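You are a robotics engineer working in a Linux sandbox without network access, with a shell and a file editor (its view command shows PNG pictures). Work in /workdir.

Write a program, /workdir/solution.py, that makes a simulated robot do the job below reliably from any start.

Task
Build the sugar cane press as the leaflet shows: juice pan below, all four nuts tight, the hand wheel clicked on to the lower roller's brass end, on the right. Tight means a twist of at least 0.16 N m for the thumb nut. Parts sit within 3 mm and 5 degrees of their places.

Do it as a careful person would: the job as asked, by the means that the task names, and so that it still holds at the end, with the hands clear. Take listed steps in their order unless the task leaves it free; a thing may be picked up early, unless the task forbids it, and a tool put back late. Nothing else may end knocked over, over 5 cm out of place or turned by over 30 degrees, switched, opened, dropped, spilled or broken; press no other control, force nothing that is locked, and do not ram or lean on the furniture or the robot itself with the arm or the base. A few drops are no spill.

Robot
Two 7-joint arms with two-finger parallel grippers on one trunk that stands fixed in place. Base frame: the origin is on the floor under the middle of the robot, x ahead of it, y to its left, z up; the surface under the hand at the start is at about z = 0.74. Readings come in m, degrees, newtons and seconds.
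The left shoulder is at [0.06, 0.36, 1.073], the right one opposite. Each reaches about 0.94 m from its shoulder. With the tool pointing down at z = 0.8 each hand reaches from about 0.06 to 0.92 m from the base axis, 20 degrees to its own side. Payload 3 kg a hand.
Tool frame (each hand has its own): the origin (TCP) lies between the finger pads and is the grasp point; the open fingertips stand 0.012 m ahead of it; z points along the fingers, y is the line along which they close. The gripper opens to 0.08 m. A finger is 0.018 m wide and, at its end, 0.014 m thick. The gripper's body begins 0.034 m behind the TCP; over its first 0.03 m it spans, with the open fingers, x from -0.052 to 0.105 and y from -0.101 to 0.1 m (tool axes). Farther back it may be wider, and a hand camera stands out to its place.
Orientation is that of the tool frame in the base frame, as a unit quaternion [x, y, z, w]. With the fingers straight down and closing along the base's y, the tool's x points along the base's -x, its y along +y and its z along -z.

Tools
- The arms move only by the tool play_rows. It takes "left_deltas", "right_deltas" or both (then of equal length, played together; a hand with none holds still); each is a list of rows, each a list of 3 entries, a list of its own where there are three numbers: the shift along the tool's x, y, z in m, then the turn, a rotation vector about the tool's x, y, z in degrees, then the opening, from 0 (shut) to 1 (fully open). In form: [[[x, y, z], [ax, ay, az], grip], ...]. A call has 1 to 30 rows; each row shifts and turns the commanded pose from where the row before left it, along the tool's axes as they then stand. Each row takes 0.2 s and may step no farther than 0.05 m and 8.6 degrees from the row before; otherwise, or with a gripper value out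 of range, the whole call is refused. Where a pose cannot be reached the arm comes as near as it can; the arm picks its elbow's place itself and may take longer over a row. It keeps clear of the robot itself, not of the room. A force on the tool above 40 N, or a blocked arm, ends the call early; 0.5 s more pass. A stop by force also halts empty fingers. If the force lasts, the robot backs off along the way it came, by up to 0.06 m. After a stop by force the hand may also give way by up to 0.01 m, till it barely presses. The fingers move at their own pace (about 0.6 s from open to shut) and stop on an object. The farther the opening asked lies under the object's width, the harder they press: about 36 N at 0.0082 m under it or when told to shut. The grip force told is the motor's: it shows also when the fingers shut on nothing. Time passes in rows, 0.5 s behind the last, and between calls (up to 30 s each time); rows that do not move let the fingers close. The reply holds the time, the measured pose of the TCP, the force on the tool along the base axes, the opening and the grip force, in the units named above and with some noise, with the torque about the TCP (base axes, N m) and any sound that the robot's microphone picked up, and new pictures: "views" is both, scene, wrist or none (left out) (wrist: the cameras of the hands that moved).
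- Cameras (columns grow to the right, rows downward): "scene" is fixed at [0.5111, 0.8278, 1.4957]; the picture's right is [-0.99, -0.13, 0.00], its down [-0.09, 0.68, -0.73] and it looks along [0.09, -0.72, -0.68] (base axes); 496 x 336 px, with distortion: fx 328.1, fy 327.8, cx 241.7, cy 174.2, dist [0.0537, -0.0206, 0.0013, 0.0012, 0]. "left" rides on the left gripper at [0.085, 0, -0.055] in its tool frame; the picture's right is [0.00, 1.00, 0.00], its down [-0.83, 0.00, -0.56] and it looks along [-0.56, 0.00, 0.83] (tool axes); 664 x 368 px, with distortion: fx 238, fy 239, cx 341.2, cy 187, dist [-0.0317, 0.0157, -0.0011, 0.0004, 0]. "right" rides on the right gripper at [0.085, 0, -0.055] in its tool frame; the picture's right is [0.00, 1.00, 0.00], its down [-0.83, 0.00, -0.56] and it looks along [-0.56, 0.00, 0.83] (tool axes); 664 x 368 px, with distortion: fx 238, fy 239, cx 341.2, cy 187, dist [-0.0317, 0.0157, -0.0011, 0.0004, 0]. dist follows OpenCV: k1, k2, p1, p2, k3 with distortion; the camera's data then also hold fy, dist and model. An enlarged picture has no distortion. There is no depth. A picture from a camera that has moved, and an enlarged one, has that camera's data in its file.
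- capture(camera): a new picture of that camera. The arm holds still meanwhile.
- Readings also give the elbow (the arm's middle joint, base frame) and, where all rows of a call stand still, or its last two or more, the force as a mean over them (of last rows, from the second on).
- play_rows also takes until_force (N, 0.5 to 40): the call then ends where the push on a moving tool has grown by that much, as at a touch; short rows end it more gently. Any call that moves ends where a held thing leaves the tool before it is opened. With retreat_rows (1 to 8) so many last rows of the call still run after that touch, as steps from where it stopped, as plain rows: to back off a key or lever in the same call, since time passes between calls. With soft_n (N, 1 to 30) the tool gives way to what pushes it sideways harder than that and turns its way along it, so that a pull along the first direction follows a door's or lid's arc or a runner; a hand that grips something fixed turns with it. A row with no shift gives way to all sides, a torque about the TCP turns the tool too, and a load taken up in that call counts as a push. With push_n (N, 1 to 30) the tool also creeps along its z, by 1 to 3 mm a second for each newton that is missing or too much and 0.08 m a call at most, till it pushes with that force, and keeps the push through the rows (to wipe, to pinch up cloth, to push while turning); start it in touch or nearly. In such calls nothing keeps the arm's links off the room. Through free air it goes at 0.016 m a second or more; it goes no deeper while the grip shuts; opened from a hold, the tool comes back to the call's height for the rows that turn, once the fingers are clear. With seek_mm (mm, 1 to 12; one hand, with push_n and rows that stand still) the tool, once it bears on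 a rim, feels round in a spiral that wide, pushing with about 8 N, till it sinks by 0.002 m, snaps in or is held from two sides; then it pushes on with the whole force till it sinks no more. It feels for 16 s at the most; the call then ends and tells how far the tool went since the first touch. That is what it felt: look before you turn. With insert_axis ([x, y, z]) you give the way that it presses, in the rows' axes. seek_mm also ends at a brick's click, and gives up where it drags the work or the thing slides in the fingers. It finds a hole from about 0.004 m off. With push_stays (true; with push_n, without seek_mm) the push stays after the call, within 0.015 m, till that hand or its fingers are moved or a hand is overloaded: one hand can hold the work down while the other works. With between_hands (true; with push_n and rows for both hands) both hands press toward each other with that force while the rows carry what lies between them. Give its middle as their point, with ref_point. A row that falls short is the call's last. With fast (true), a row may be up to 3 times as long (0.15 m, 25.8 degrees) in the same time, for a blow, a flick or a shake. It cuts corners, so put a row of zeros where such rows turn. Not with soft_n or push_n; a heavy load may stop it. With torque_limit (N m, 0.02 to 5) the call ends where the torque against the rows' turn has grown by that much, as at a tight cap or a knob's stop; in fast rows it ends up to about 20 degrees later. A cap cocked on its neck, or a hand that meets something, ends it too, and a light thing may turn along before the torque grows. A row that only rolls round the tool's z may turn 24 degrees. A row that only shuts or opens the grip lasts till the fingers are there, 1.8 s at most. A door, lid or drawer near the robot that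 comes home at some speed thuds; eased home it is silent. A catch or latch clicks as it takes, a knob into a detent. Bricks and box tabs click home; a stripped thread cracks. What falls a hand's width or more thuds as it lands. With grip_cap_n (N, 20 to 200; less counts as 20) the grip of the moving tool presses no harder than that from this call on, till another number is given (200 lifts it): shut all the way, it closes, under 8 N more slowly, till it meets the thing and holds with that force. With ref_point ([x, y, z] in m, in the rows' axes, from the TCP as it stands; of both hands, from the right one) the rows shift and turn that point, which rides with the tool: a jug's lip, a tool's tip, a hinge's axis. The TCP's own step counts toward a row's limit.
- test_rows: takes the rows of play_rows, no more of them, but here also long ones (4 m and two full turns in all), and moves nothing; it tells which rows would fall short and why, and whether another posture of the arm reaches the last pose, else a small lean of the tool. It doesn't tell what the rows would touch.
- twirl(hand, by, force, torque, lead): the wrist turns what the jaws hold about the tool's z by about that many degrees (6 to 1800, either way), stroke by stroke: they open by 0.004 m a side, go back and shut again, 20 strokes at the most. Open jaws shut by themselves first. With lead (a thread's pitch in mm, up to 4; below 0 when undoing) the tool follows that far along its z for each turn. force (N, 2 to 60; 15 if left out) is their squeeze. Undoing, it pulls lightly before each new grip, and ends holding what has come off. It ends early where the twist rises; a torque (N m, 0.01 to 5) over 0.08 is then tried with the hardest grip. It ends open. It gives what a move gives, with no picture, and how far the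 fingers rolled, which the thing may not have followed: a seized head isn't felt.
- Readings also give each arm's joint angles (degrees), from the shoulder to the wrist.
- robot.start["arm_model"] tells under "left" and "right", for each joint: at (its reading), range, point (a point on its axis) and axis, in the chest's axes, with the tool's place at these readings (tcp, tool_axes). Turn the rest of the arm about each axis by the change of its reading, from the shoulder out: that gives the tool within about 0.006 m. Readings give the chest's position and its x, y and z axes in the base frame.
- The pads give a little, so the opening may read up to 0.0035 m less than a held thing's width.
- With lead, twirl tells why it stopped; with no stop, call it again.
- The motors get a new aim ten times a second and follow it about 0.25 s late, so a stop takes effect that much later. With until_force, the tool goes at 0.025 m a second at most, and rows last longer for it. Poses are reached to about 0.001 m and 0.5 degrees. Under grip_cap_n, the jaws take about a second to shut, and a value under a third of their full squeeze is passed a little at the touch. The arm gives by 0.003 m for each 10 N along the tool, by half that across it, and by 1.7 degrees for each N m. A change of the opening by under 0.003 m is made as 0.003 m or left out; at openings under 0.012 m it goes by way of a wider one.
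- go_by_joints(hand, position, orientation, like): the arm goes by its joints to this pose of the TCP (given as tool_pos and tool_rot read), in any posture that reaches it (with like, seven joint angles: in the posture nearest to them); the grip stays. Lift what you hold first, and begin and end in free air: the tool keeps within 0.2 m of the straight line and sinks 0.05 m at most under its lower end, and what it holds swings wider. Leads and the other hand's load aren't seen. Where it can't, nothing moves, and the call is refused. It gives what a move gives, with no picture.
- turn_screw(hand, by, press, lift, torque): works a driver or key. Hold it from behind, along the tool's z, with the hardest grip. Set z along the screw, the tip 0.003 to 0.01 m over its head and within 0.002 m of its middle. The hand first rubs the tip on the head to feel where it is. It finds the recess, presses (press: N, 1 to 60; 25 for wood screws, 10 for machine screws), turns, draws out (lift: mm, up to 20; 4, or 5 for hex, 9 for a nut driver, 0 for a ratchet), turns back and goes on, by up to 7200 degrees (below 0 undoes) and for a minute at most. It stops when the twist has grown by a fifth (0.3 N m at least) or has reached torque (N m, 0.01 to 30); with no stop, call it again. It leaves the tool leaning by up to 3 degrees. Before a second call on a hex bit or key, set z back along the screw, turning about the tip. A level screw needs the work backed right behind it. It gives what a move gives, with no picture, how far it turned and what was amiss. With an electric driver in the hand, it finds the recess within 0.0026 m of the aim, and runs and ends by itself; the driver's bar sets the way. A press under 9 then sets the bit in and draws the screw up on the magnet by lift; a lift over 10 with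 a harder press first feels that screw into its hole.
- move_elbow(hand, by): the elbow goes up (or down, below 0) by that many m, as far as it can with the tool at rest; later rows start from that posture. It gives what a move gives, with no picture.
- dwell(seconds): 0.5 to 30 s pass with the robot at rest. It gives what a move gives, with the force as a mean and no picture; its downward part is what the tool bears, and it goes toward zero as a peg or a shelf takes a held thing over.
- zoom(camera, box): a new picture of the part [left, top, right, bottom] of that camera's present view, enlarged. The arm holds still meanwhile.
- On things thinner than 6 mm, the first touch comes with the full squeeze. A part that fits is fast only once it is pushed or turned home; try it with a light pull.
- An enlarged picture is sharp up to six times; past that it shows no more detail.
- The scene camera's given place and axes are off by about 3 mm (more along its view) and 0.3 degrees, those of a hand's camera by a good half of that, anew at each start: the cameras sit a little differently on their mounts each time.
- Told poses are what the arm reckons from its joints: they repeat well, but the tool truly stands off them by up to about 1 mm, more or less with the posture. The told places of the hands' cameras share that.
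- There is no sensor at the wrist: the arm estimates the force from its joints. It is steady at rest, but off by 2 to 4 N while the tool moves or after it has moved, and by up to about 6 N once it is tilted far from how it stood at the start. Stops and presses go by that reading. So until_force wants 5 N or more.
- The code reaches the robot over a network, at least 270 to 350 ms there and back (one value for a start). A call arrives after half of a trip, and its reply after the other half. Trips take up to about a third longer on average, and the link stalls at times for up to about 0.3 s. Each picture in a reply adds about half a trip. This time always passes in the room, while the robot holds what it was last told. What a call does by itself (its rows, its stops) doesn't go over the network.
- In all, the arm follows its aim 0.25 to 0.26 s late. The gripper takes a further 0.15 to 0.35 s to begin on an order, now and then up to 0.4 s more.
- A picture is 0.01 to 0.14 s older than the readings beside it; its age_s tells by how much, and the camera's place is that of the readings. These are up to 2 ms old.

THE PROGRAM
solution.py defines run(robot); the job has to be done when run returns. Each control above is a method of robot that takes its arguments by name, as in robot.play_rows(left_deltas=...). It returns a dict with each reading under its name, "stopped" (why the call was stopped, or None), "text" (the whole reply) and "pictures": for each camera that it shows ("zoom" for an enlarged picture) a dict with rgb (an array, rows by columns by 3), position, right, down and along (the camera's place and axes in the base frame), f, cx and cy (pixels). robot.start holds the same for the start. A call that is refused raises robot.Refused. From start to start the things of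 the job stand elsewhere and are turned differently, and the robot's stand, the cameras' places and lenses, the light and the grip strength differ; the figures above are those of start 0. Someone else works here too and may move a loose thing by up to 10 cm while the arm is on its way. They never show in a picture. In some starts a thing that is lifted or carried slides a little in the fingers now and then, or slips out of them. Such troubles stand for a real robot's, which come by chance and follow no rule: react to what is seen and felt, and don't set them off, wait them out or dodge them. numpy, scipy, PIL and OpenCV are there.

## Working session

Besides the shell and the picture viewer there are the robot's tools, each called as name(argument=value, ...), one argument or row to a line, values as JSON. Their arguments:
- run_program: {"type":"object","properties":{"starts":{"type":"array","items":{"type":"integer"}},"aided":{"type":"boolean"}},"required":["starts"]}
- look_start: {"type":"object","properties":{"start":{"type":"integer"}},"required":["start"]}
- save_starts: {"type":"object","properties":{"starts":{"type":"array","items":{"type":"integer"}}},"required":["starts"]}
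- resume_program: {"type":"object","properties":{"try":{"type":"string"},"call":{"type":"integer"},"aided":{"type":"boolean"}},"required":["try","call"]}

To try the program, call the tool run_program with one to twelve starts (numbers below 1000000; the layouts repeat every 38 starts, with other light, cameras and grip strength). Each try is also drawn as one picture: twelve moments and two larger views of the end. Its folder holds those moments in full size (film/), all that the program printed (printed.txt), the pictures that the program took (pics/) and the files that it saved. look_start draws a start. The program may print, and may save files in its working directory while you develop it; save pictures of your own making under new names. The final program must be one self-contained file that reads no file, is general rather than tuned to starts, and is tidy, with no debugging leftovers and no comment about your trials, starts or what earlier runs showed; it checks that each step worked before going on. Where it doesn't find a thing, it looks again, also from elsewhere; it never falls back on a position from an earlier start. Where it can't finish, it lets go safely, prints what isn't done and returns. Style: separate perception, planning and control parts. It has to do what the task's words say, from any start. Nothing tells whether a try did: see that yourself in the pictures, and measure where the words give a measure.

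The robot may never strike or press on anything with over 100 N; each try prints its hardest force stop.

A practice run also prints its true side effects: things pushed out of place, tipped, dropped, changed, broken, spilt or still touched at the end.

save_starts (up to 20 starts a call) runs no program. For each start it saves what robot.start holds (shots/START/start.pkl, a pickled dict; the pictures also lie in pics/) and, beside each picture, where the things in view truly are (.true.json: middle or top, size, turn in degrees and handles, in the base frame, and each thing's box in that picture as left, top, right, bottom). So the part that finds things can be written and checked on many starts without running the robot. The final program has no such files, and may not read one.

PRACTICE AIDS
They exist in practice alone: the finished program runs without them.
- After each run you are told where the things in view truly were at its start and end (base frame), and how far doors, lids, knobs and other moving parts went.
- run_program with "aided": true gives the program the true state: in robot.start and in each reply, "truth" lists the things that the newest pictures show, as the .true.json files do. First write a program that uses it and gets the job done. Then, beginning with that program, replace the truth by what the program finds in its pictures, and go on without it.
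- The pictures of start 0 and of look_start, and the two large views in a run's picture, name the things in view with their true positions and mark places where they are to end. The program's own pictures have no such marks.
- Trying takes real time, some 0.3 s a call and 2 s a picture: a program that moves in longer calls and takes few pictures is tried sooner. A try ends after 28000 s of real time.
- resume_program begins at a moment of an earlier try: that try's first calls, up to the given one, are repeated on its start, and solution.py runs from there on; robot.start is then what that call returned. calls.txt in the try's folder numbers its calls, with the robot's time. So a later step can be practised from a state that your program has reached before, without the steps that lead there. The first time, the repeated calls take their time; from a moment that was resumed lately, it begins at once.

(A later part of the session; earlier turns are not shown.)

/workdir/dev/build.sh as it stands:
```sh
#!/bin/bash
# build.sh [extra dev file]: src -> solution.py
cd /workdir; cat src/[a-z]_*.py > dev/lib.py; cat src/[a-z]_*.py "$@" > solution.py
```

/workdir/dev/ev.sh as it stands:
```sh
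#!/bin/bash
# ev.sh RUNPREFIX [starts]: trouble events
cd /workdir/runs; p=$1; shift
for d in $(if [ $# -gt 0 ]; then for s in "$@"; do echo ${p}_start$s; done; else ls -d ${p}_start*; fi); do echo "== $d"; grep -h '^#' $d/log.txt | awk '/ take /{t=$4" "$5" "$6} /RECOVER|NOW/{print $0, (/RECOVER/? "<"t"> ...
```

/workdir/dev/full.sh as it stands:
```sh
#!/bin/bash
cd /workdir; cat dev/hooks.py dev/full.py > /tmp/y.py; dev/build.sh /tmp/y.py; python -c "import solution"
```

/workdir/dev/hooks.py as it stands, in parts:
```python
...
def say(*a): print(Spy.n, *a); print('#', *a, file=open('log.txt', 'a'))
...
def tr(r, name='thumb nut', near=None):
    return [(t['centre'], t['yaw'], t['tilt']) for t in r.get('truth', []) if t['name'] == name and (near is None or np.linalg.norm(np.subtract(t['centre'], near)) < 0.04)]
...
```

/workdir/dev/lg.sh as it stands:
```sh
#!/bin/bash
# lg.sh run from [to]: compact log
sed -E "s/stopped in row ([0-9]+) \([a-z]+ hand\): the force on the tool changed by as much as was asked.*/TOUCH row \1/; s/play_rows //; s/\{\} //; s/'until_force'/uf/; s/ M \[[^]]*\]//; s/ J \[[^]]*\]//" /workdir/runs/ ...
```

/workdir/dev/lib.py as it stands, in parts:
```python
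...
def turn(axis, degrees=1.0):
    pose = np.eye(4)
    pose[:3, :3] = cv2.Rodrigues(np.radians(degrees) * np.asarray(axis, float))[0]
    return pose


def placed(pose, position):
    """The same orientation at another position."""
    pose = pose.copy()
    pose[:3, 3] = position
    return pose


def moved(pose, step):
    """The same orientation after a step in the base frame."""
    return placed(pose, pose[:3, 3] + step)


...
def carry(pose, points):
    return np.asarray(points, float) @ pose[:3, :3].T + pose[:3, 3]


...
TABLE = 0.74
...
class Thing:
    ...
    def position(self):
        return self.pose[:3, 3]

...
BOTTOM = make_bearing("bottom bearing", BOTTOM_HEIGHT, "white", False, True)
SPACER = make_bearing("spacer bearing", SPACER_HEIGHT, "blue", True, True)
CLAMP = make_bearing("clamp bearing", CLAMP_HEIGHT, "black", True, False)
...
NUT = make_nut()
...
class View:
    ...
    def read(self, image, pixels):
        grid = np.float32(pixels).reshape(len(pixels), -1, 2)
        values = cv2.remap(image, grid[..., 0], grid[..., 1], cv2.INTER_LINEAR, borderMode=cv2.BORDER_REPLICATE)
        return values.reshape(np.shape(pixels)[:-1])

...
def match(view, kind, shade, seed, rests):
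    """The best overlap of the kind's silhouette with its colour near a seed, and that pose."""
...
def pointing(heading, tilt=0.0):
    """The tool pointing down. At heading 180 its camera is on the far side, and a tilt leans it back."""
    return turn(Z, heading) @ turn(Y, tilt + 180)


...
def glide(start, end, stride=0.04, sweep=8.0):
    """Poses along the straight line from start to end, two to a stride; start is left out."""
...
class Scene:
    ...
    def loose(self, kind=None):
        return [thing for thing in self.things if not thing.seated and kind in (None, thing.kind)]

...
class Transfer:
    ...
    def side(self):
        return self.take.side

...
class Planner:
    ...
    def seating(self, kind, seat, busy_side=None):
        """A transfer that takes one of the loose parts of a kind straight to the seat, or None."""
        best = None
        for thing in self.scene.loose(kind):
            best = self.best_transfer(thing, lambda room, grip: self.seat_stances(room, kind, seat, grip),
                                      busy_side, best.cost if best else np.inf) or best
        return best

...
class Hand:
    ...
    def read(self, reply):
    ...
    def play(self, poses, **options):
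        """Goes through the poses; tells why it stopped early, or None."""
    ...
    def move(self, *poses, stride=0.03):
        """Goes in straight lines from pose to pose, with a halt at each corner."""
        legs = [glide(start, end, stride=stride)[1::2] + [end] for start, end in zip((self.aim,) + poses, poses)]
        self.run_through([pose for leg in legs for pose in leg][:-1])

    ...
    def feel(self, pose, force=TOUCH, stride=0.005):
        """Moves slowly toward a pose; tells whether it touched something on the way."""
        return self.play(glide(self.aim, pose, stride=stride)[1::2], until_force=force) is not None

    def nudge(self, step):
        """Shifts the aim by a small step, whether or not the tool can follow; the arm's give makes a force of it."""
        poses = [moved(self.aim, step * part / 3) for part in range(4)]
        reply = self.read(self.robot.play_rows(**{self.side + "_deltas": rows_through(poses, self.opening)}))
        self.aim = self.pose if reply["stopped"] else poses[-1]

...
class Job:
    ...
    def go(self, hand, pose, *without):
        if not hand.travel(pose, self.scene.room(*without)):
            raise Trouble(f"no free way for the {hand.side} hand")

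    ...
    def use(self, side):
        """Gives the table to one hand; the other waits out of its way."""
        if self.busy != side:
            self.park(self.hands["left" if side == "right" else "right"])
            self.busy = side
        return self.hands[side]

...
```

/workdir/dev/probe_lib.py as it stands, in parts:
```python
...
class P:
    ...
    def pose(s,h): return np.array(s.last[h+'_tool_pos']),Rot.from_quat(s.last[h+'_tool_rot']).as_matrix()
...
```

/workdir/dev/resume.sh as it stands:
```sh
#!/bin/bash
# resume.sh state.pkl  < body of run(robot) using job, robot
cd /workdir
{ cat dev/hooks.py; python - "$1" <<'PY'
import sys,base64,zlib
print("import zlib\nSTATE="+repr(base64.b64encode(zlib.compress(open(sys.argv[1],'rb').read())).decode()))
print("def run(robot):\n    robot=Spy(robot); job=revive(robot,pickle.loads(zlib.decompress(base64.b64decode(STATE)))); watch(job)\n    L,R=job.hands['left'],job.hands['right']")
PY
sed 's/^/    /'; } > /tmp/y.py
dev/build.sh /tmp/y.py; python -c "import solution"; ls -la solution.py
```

```bash
cd /workdir; W=175 dev/lg.sh 030_start45 304 330 | cut -d' ' -f1,3- | sed 's/stopped in row/row/' | head -22; echo; W=200 dev/lg.sh 030_start112 232 246 | cut -d' ' -f1,3- | head -12; grep -h 'held thumb' runs/030_start{99,103}/log.txt | cut -c1-170 | awk 'NR%2==0' | sed "s/{.*}//"
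```

```text
304 left 15 [0.5589, -0.2694, 0.8315] F [-1.4, 0.9, 0.3] w 0.039 0.2  
306 left 2 [0.5589, -0.2695, 0.8013] F [-0.2, 1.5, 1.6] w 0.039 0.1  
307 left 9 {uf: 7.0} [0.5599, -0.2693, 0.7555] F [-2.2, -0.1, 2.0] w 0.039 0.0  
308 left 1 [0.5599, -0.2693, 0.7557] F [-2.0, 0.1, 2.1] w 0.0272 35.9  
# held thumb nut [-0.1  0.2 -1.1]mm [-0.02 -0.4  -0.  ]deg {'brass': 1.0, 'hole': 1.0} 0.0272 true [([-0.6, 0.2, -0.6], -25.0, 0)]
310 left 4 [0.5597, -0.2695, 0.83] F [0.6, 0.7, -0.2] w 0.0272 36.3  
312 left 14 [0.6277, 0.202, 0.9653] F [-0.7, -0.1, 0.6] w 0.0272 35.8  
# held thumb nut [-0.8 -0.1 -0.2]mm [-0.02 -1.8  -0.  ]deg {'brass': 1.0, 'hole': 1.0} 0.0272 true [([-0.4, -0.0, 0.1], 5.0, 0)]
314 left 1 [0.6277, 0.201, 0.9469] F [-0.9, 1.1, 1.7] w 0.0272 36.2  
315 left 8 {uf: 7.0} [0.6277, 0.2018, 0.9379] F [-0.9, 1.4, 0.8] w 0.0272 36.4 TOUCH row 7
316 left 5 {'push_n': 7, 'seek_mm': 3.0, 'insert_axis': [-0.0899112127524047, -0.0018179436437470446, 0.9959481256081065]} [0.6276, 0.2018, 0.9379] F [-0.1, 1.3, 1.6] w
317 left 1 [0.6274, 0.2016, 0.944] F [-0.2, 0.4, 0.6] w 0.0271 35.8  
318 left 1 [0.6264, 0.2024, 0.9465] F [-0.7, 0.0, 0.2] w 0.0271 36.1  
319 left 8 {uf: 7.0} [0.627, 0.2017, 0.9382] F [-0.5, -0.5, 2.6] w 0.0271 36.4 TOUCH row 6
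320 left 5 {'push_n': 7, 'seek_mm': 3.0, 'insert_axis': [-0.09190078810385134, -0.0018137787189962827, 0.9957665164849892]} [0.6271, 0.2017, 0.9382] F [-1.1, 0.3, 2.6] 
321 left 1 [0.6273, 0.2014, 0.9443] F [-0.7, 0.6, 0.4] w 0.027 36.0  
322 left 1 [0.6288, 0.2018, 0.9465] F [-1.1, 1.1, 0.2] w 0.027 35.7  
323 left 8 {uf: 7.0} [0.6289, 0.2019, 0.9438] F [-0.3, 2.5, 0.6] w 0.0269 36.2 TOUCH row 4
324 left 5 {'push_n': 7, 'seek_mm': 3.0, 'insert_axis': [-0.08791309895973966, -0.004084236885739371, 0.9961197749469468]} [0.6291, 0.2016, 0.9385] F [-0.4, 0.4, 2.9] w
325 left 1 [0.6291, 0.2018, 0.9439] F [-0.5, 0.3, 0.7] w 0.0255 36.0  
326 left 1 [0.6248, 0.2024, 0.9466] F [-0.4, 0.0, -0.8] w 0.0255 35.9  
327 left 8 {uf: 7.0} [0.6248, 0.2023, 0.9444] F [-0.2, 0.4, 1.4] w 0.0255 35.8 TOUCH row 4

232 twirl left 0 {'hand': 'left', 'by': 1800, 'force': 15, 'torque': 0.22, 'lead': 1.25} [0.7371, 0.152, 0.9299] F [1.0, 1.4, -1.3] w 0.0406 0.0 the twist at the wrist rose to the torque asked f
233 twirl left 0 {'hand': 'left', 'by': 20, 'force': 15, 'torque': 0.3, 'lead': 1.25} [0.7366, 0.151, 0.9298] F [-0.2, 1.1, -0.1] w 0.0406 0.0 the twist at the wrist rose to the torque asked for
234 left 2 [0.7368, 0.1517, 0.9749] F [0.4, -0.1, 0.8] w 0.0406 0.0  
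# installed True thumb nut cpu 33 true [([0.737, 0.152, 0.923], -144.0, 0)] [0.7372 0.1516 0.9198]
# take right thumb nut [ 0.6351 -0.1774  0.7485] to [0.6776 0.0274 0.9201] 0.8 0.7
237 left 15 [0.3909, 0.5112, 1.093] F [-0.4, -0.9, 0.6] w 0.0406 0.1  
239 right 15 [0.6343, -0.1781, 0.8304] F [-0.1, 1.1, 1.2] w 0.0398 0.0  
241 right 2 [0.6344, -0.1772, 0.8] F [-1.6, 0.3, 1.6] w 0.0398 0.1  
242 right 10 {uf: 7.0} [0.6344, -0.1772, 0.7547] F [0.2, 0.6, 0.4] w 0.0398 0.1  
243 right 1 [0.6343, -0.1772, 0.7546] F [0.1, 0.6, 0.4] w 0.0254 35.7  
# held thumb nut [-0.7 -0.  -0.2]mm [-0.04 -1.26 -0.  ]deg {'brass': 1.0, 'hole': 1.0} 0.0254 true [([-0.2, 0.4, -0.5], 53.0, 0)]
245 right 4 [0.634, -0.1772, 0.8297] F [-0.5, 1.7, -1.1] w 0.0254 36.4  
# 239 held thumb nut [-1.1 -0.6 -1.2]mm [-0.07 -0.83 -0.  ]deg  0.0255 true [([-0.3, -0.3, 0.0], 23.0, 0)]
# 260 held thumb nut [-1.5  0.3  1.1]mm [-0.12 -0.39 -0.  ]deg  0.0255 true [([0.2, 1.0, -0.4], 24.0, 0)]
# 279 held thumb nut [-2.  -0.3  1.2]mm [-0.04 -1.11 -0.  ]deg  0.0255 true [([-0.5, 0.6, 0.2], 113.0, 1)]
# 365 held thumb nut [-1.6 -0.2  0.8]mm [-0.03 -0.83  0.  ]deg  0.027 true [([-0.3, 0.1, 0.4], 129.0, 1)]
# 225 held thumb nut [ 0.   0.6 -1.2]mm [-0.01 -1.03 -0.  ]deg  0.0273 true [([1.9, -0.6, 1.0], -3.0, 0)]
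# 246 held thumb nut [-2.6  0.8  0.7]mm [ 0.03 -0.83  0.  ]deg  0.0254 true [([-0.3, 0.0, 0.2], 22.0, 0)]
# 320 held thumb nut [-2.8  1.1  0.6]mm [ 0.09 -0.66  0.  ]deg  0.0271 true [([-0.5, -0.1, 0.3], 38.0, 0)]
# 391 held thumb nut [ 0.9  0.7 -3. ]mm [ 0.03 -0.01 -0.  ]deg  0.0273 true [([1.7, -0.9, -0.2], -90.0, 0)]
# 463 held thumb nut [ 0.   0.7 -0.4]mm [0.05 0.03 0.  ]deg  0.0254 true [([0.7, -0.5, 0.1], -67.0, 0)]
```

```bash
cd /workdir
python - <<'E'
import re,glob
for f in sorted(glob.glob('/workdir/runs/030_*/log.txt')):
    for l in open(f):
        m=re.match(r'# (\d+) held (\w+ \w+) \[(.*?)\]mm \[(.*?)\]deg .* true \[\(\[(.*?)\], (\S+), (\S+)\)',l)
        if m:
            t=[float(x) for x in m[5].split(',')]; n=m[2]; tilt=float(m[7])
            if n=='drive roller': t[0]=abs(t[0])-13
            if n=='hand wheel': t[0]+=2; t[2]+=2.3
            if 'roller' in n or 'wheel' in n: tilt-=90
            if max(map(abs,t))>2.6 or abs(tilt)>2: print(f[22:-8],m[1],n,'fit',m[3].split(),m[4].split(),'true',[round(x,1) for x in t],m[6],m[7])
E
grep -h 'cal ' runs/030_*/log.txt | sed -E 's/.*cal (.).*\[(.*)\]mm \[.*\]deg \[(.*)\]mm .*/\1 \2 | \3/' | awk '{printf "%s %s z%s; ", $1,$4,$NF}'
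```

```text
t107 120 spacer bearing fit ['-0.3', '0.1', '2.3'] ['0.12', '1.66', '0.08'] true [-0.1, -0.6, 2.9] 90.0 3
t111 104 drive roller fit ['2.9', '0.6', '-7.1'] ['-0.', '0.31', '0.06'] true [-3.0, -0.2, 2.6] 178.0 90
t111 266 thumb nut fit ['6.3', '0.2', '-4.1'] ['0.04', '9.', '-0.'] true [-1.7, 0.2, -0.5] 41.0 180
t111 270 thumb nut fit ['6.3', '-0.', '-4.1'] ['0.01', '6.18', '-0.'] true [-1.0, -0.0, 0.5] 56.0 180
t111 441 thumb nut fit ['6.', '0.2', '-4.2'] ['0.01', '8.57', '0.'] true [-3.7, -0.1, -0.5] -8.0 180
t111 445 thumb nut fit ['5.3', '0.3', '-3.7'] ['0.05', '8.', '-0.'] true [-3.8, -0.1, -0.4] 21.0 180
t45 77 bottom bearing fit ['-0.9', '-0.4', '3.'] ['0.05', '-2.89', '0.15'] true [-0.2, -0.6, 2.9] -90.0 2
l -2. z739.3; r -2.2 z739.7; l -4.3 z737.5; r -1.1 z740.; l -1.7 z738.7; r -3.1 z738.8; l 0.2 z738.5; r -1.3 z738.9; l 0.1 z737.9; r -2.3 z739.2; l -1. z738.3; r -1.3 z737.4; l 0.2 z738.2; r -2.6 z739.5; l -5.8 z739.5; r 1.4 z738.5; l -2.6 z738.9; r -0.8 z738.8; l 2.5 z739.2; r -2.6 z739.6; l 1.6 z738.9; r -4.8 z739.5; l -2.5 z737.9; r 1.1 z739.3; 
```

```bash
cd /workdir; grep -B7 -m1 'RECOVER' runs/030_start81/log.txt | sed -E 's/ F \[[^]]*\] M \[[^]]*\]//' | cut -c1-420 | tail -n 6; echo; grep -B3 -m1 'RECOVER  no free' runs/030_start112/log.txt | sed -E 's/ F \[[^]]*\] M \[[^]]*\]//' | cut -c1-320
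```

```text
92 185.2 play_rows right 2 {} [0.5409, 0.0501, 0.7987] w 0.0198 32.1 J [41.5, 37.5, -1.1, 107.3, 0.7, 36.0, -20.0]  
93 187.2 play_rows right 4 {'until_force': 7.0} [0.5417, 0.0509, 0.7839] w 0.0198 32.5 J [41.3, 39.5, -0.9, 106.7, 0.7, 34.2, -20.1] stopped in row 4 (right hand): the force on the tool changed by as much as was asked; the commanded pose now lies on the row's line, as far along as the tool got {'stopped in row 4 (right hand)': "the force on the tool changed by as much as was asked; the commanded pose now lies on the 
94 188.6 play_rows right 1 {} [0.5411, 0.0505, 0.7839] w 0.0269 0.1 J [41.3, 39.5, -0.8, 106.5, 0.8, 34.9, -20.1]  
95 190.1 play_rows right 3 {} [0.5414, 0.0504, 0.8583] w 0.0269 0.1 J [41.0, 30.9, -0.5, 108.0, 0.3, 42.0, -19.8]  
# 95 take right bottom bearing [0.5804 0.2418 0.751 ] to [0.7575 0.0522 0.8195] 1.8 3.2
# 95 RECOVER  no free way for the right hand

# 341 NOW thumb nut [([0.677, 0.028, 0.997], -68.0, 0), ([0.369, -0.459, 0.748], 65.0, 180), ([0.737, 0.028, 0.923], 101.0, 0), ([0.737, 0.152, 0.923], -144.0, 0)] [([0.677, 0.028, 0.997], -68.0, 0), ([0.369, -0.459, 0.748], 65.0, 180), ([0.737, 0.028, 0.923], 101.0, 0), ([0.737, 0.152, 0.923], -144.0, 0)]
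343 952.2 play_rows right 24 {} [0.6841, -0.0112, 1.0631] w 0.0254 35.5 J [-113.3, -25.1, 139.4, 99.9, 5.4, 39.6, -151.1]  
346 956.9 play_rows right 9 {} [0.6052, -0.2411, 1.0626] w 0.0254 35.8 J [-113.5, 10.8, 126.4, 134.8, -26.8, 30.4, -147.6]  
# 347 RECOVER  no free way for the right hand
```

```bash
cd /workdir
ls runs/030_start107/state*survey*; dev/resume.sh runs/030_start107/state_0*_survey.pkl <<'E'
def T(h,name,near): return [t for t in tr(robot.capture(camera=h.side),name) if np.linalg.norm(np.subtract(t[0],near))<0.1][:1]
def drag(kind,near,heading,tilt,way,top,opening=0.0,off=0.0):
    th=min(job.scene.loose(kind),key=lambda t:np.linalg.norm(t.position[:2]-near)); h=job.use('left'); h.opening=opening
    tool=pointing(heading,tilt); tip=np.array([-0.009*np.sign(tilt),opening/2+0.007*(opening>0),0.012])
    if (tool[:3,:3]@(tip*(1,0,0)))[2]>0: tip[0]*=-1
    p=carry(th.pose,(off,0,0))*(1,1,0)+Z*(TABLE+top); tool=placed(tool,p-tool[:3,:3]@tip)
    job.go(h,moved(tool,Z*0.06)); h.move(moved(tool,Z*0.01)); a=T(h,kind.name,th.position); f0=h.force
    h.feel(moved(tool,-Z*0.006)); z=h.pose[2,3]-tool[2,3]
    d=th.pose[:3,:3]@np.array(way) if kind is not NUT else np.array(way)
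    h.aim=moved(h.aim,-Z*0.0015); r=h.play(glide(h.aim,moved(h.aim,d),stride=0.006)[1::2]); f=h.force-f0
    h.move(moved(h.aim,Z*0.06)); b=T(h,kind.name,th.position+d)
    say(kind.name,tilt,opening,'d',d.round(3),'z',round(z,4),'F',f,r,a,b)
    if b: th.pose=placed(turn(Z,b[0][1]-a[0][1])@th.pose,b[0][0])
drag(CLAMP,(0.589,0.177),180,0,(0.03,0,0),0.032)
drag(CLAMP,(0.589,0.177),180,0,(0,0.02,0),0.032)
drag(CLAMP,(0.589,0.177),180,25,(-0.03,0,0),0.032)
drag(CLAMP,(0.589,0.177),180,0,(0.03,0,0),0.032,0.079)
drag(BOTTOM,(0.499,0.431),180,20,(0,0.03,0),0.022,0,0.018)
drag(SPACER,(0.552,0.285),180,0,(0.03,0,0),0.050,0,0.018)
drag(SPACER,(0.552,0.285),180,0,(0,0.02,0),0.050,0,0.018)
drag(NUT,(0.528,0.022),180,0,(-0.03,0,0),0.017)
drag(NUT,(0.528,0.022),180,25,(0,0.03,0),0.017)
E
```

```text
runs/030_start107/state_043_survey.pkl
-rw-r--r-- 1 agent agent 141412 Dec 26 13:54 solution.py
```

resume_program(
  try="runs/030_start107",
  call=43,
  aided=true,
)

```text
start 107: the program crashed; ended at 127 s after 34 calls; force stops 0; side effects: none; picture: runs/031_start107/film.png
truly, at the start (base frame, m): juice pan middle [0.786, -0.329, 0.755], turned 86.0 degrees; bottom bearing middle [0.499, 0.431, 0.751], turned -17.0 degrees; bottom bearing middle [0.649, 0.383, 0.751], turned 5.0 degrees; spacer bearing middle [0.635, 0.254, 0.765], turned -65.0 degrees; spacer bearing middle [0.552, 0.285, 0.765], turned -163.0 degrees; clamp bearing middle [0.589, 0.177, 0.756], turned 79.0 degrees; clamp bearing middle [0.593, -0.137, 0.756], turned 70.0 degrees; drive roller middle [0.735, 0.264, 0.77], turned -180.0 degrees; plain roller middle [0.815, 0.278, 0.77], turned -180.0 degrees; thumb nut middle [0.528, 0.022, 0.748], turned -140.0 degrees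; thumb nut middle [0.524, -0.041, 0.748], turned 128.0 degrees; thumb nut middle [0.569, -0.266, 0.748], turned 177.0 degrees; thumb nut middle [0.569, -0.315, 0.748], turned 138.0 degrees; hand wheel middle [0.786, -0.139, 0.805], turned 89.0 degrees
truly, at the end (base frame, m): juice pan middle [0.786, -0.329, 0.755], turned 86.0 degrees; bottom bearing middle [0.499, 0.431, 0.751], turned -17.0 degrees; bottom bearing middle [0.649, 0.383, 0.751], turned 5.0 degrees; spacer bearing middle [0.635, 0.254, 0.765], turned -65.0 degrees; spacer bearing middle [0.543, 0.285, 0.765], turned -175.0 degrees; clamp bearing middle [0.592, 0.171, 0.756], turned 79.0 degrees; clamp bearing middle [0.593, -0.137, 0.756], turned 70.0 degrees; drive roller middle [0.735, 0.264, 0.77], turned -180.0 degrees; plain roller middle [0.815, 0.278, 0.77], turned -180.0 degrees; thumb nut middle [0.528, 0.022, 0.748], turned -140.0 degrees; thumb nut middle [0.524, -0.041, 0.748], turned 128.0 degrees; thumb nut middle [0.569, -0.266, 0.748], turned 177.0 degrees; thumb nut middle [0.569, -0.315, 0.748], turned 138.0 degrees; hand wheel middle [0.786, -0.139, 0.805], turned 89.0 degrees; roller rest middle [0.773, 0.278, 0.748], turned -90.0 degrees; wheel holder middle [0.786, -0.136, 0.757], turned -91.0 degrees
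53 clamp bearing 0 0.0 d [-0.029  0.005  0.   ] z 0.0003 F [ 1.   2.  -1.5] None [([0.589, 0.177, 0.756], 79.0, 0)] [([0.589, 0.177, 0.756], 79.0, 0)]
61 clamp bearing 0 0.0 d [-0.004 -0.02   0.   ] z 0.0003 F [ 0.2  1.3 -1.3] None [([0.589, 0.177, 0.756], 79.0, 0)] [([0.589, 0.174, 0.756], 79.0, 0)]
69 clamp bearing 25 0.0 d [ 0.029 -0.005  0.   ] z 0.0002 F [ 1.1 -2.3 -2.1] None [([0.589, 0.174, 0.756], 79.0, 0)] [([0.593, 0.172, 0.756], 79.0, 0)]
77 clamp bearing 0 0.079 d [-0.029  0.005  0.   ] z 0.0002 F [ 1.6 -0.7 -1.2] None [([0.593, 0.172, 0.756], 79.0, 0)] [([0.592, 0.171, 0.756], 79.0, 0)]
Traceback (most recent call last):
  File "solution.py", line 1849, in run
    drag(BOTTOM,(0.499,0.431),180,20,(0,0.03,0),0.022,0,0.018)
    ~~~~^^^^^^^^^^^^^^^^^^^^^^^^^^^^^^^^^^^^^^^^^^^^^^^^^^^^^^
  File "solution.py", line 1838, in drag
    job.go(h,moved(tool,Z*0.06)); h.move(moved(tool,Z*0.01)); a=T(h,kind.name,th.position); f0=h.force
    ~~~~~~^^^^^^^^^^^^^^^^^^^^^^
  File "solution.py", line 1422, in go
    raise Trouble(f"no free way for the {hand.side} hand")
<run_path>.Trouble: no free way for the left hand
```

```bash
cd /workdir; python - <<'E'
s=open('/tmp/y.py').read()
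s=s.replace("h.aim=moved(h.aim,-Z*0.0015); r=h.play(glide(h.aim,moved(h.aim,d),stride=0.006)[1::2]); f=h.force-f0","h.nudge(-Z*0.003); f1=h.force-f0; r=h.play(glide(h.aim,moved(h.aim,d),stride=0.006)[1::2]); f=(f1,h.force-f0)")
s=s.replace("drag(BOTTOM,(0.499,0.431),180,20","drag(BOTTOM,(0.649,0.383),180,15")
open('/tmp/y.py','w').write(s)
E
dev/build.sh /tmp/y.py
```

```text
(no output)
```

resume_program(
  try="runs/030_start107",
  call=43,
  aided=true,
)

```text
start 107: the program crashed; ended at 125 s after 32 calls; force stops 1, the hardest at 40 N; side effects: cp mid0 is still touched; picture: runs/032_start107/film.png
truly, at the start (base frame, m): juice pan middle [0.786, -0.329, 0.755], turned 86.0 degrees; bottom bearing middle [0.499, 0.431, 0.751], turned -17.0 degrees; bottom bearing middle [0.649, 0.383, 0.751], turned 5.0 degrees; spacer bearing middle [0.635, 0.254, 0.765], turned -65.0 degrees; spacer bearing middle [0.552, 0.285, 0.765], turned -163.0 degrees; clamp bearing middle [0.589, 0.177, 0.756], turned 79.0 degrees; clamp bearing middle [0.593, -0.137, 0.756], turned 70.0 degrees; drive roller middle [0.735, 0.264, 0.77], turned -180.0 degrees; plain roller middle [0.815, 0.278, 0.77], turned -180.0 degrees; thumb nut middle [0.528, 0.022, 0.748], turned -140.0 degrees; thumb nut middle [0.524, -0.041, 0.748], turned 128.0 degrees; thumb nut middle [0.569, -0.266, 0.748], turned 177.0 degrees; thumb nut middle [0.569, -0.315, 0.748], turned 138.0 degrees; hand wheel middle [0.786, -0.139, 0.805], turned 89.0 degrees
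truly, at the end (base frame, m): juice pan middle [0.786, -0.329, 0.755], turned 86.0 degrees; bottom bearing middle [0.499, 0.431, 0.751], turned -17.0 degrees; bottom bearing middle [0.649, 0.383, 0.751], turned 5.0 degrees; spacer bearing middle [0.636, 0.253, 0.765], turned -65.0 degrees; spacer bearing middle [0.552, 0.285, 0.765], turned -163.0 degrees; clamp bearing middle [0.587, 0.156, 0.756], turned 79.0 degrees; clamp bearing middle [0.593, -0.137, 0.756], turned 70.0 degrees; drive roller middle [0.735, 0.264, 0.77], turned -180.0 degrees; plain roller middle [0.815, 0.278, 0.77], turned -180.0 degrees; thumb nut middle [0.528, 0.022, 0.748], turned -140.0 degrees; thumb nut middle [0.524, -0.041, 0.748], turned 128.0 degrees; thumb nut middle [0.569, -0.266, 0.748], turned 177.0 degrees; thumb nut middle [0.569, -0.315, 0.748], turned 138.0 degrees; hand wheel middle [0.786, -0.139, 0.805], turned 89.0 degrees; roller rest middle [0.773, 0.278, 0.748], turned -90.0 degrees; wheel holder middle [0.786, -0.136, 0.757], turned -91.0 degrees
54 clamp bearing 0 0.0 d [-0.029  0.005  0.   ] z 0.0003 F (array([-2.9,  2.2,  6.3]), array([-0.2,  1.6,  3.6])) None [([0.589, 0.177, 0.756], 79.0, 0)] [([0.561, 0.182, 0.756], 79.0, 0)]
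63 clamp bearing 0 0.0 d [-0.004 -0.02   0.   ] z 0.0002 F (array([1. , 2.9, 7.4]), array([0.8, 1.1, 4.8])) None [([0.561, 0.182, 0.756], 79.0, 0)] [([0.558, 0.162, 0.756], 79.0, 0)]
72 clamp bearing 25 0.0 d [ 0.029 -0.005  0.   ] z 0.0003 F (array([-1.1, -1.4,  6.6]), array([ 1.2, -1.2,  5.2])) None [([0.558, 0.162, 0.756], 79.0, 0)] [([0.587, 0.156, 0.756], 79.0, 0)]
Traceback (most recent call last):
  File "solution.py", line 1848, in run
    drag(CLAMP,(0.589,0.177),180,0,(0.03,0,0),0.032,0.079)
    ~~~~^^^^^^^^^^^^^^^^^^^^^^^^^^^^^^^^^^^^^^^^^^^^^^^^^^
  File "solution.py", line 1838, in drag
    job.go(h,moved(tool,Z*0.06)); h.move(moved(tool,Z*0.01)); a=T(h,kind.name,th.position); f0=h.force
                                  ~~~~~~^^^^^^^^^^^^^^^^^^^^
  File "solution.py", line 1343, in move
    self.run_through([pose for leg in legs for pose in leg][:-1])
    ~~~~~~~~~~~~~~~~^^^^^^^^^^^^^^^^^^^^^^^^^^^^^^^^^^^^^^^^^^^^^
  File "solution.py", line 1338, in run_through
    raise Trouble(f"the {self.side} hand did not get through: {stopped}")
<run_path>.Trouble: the left hand did not get through: stopped in row 2 (left hand): the force on the tool passed its limit at 40 N (the readings are from after the stop); the commanded pose is now the measured one
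```

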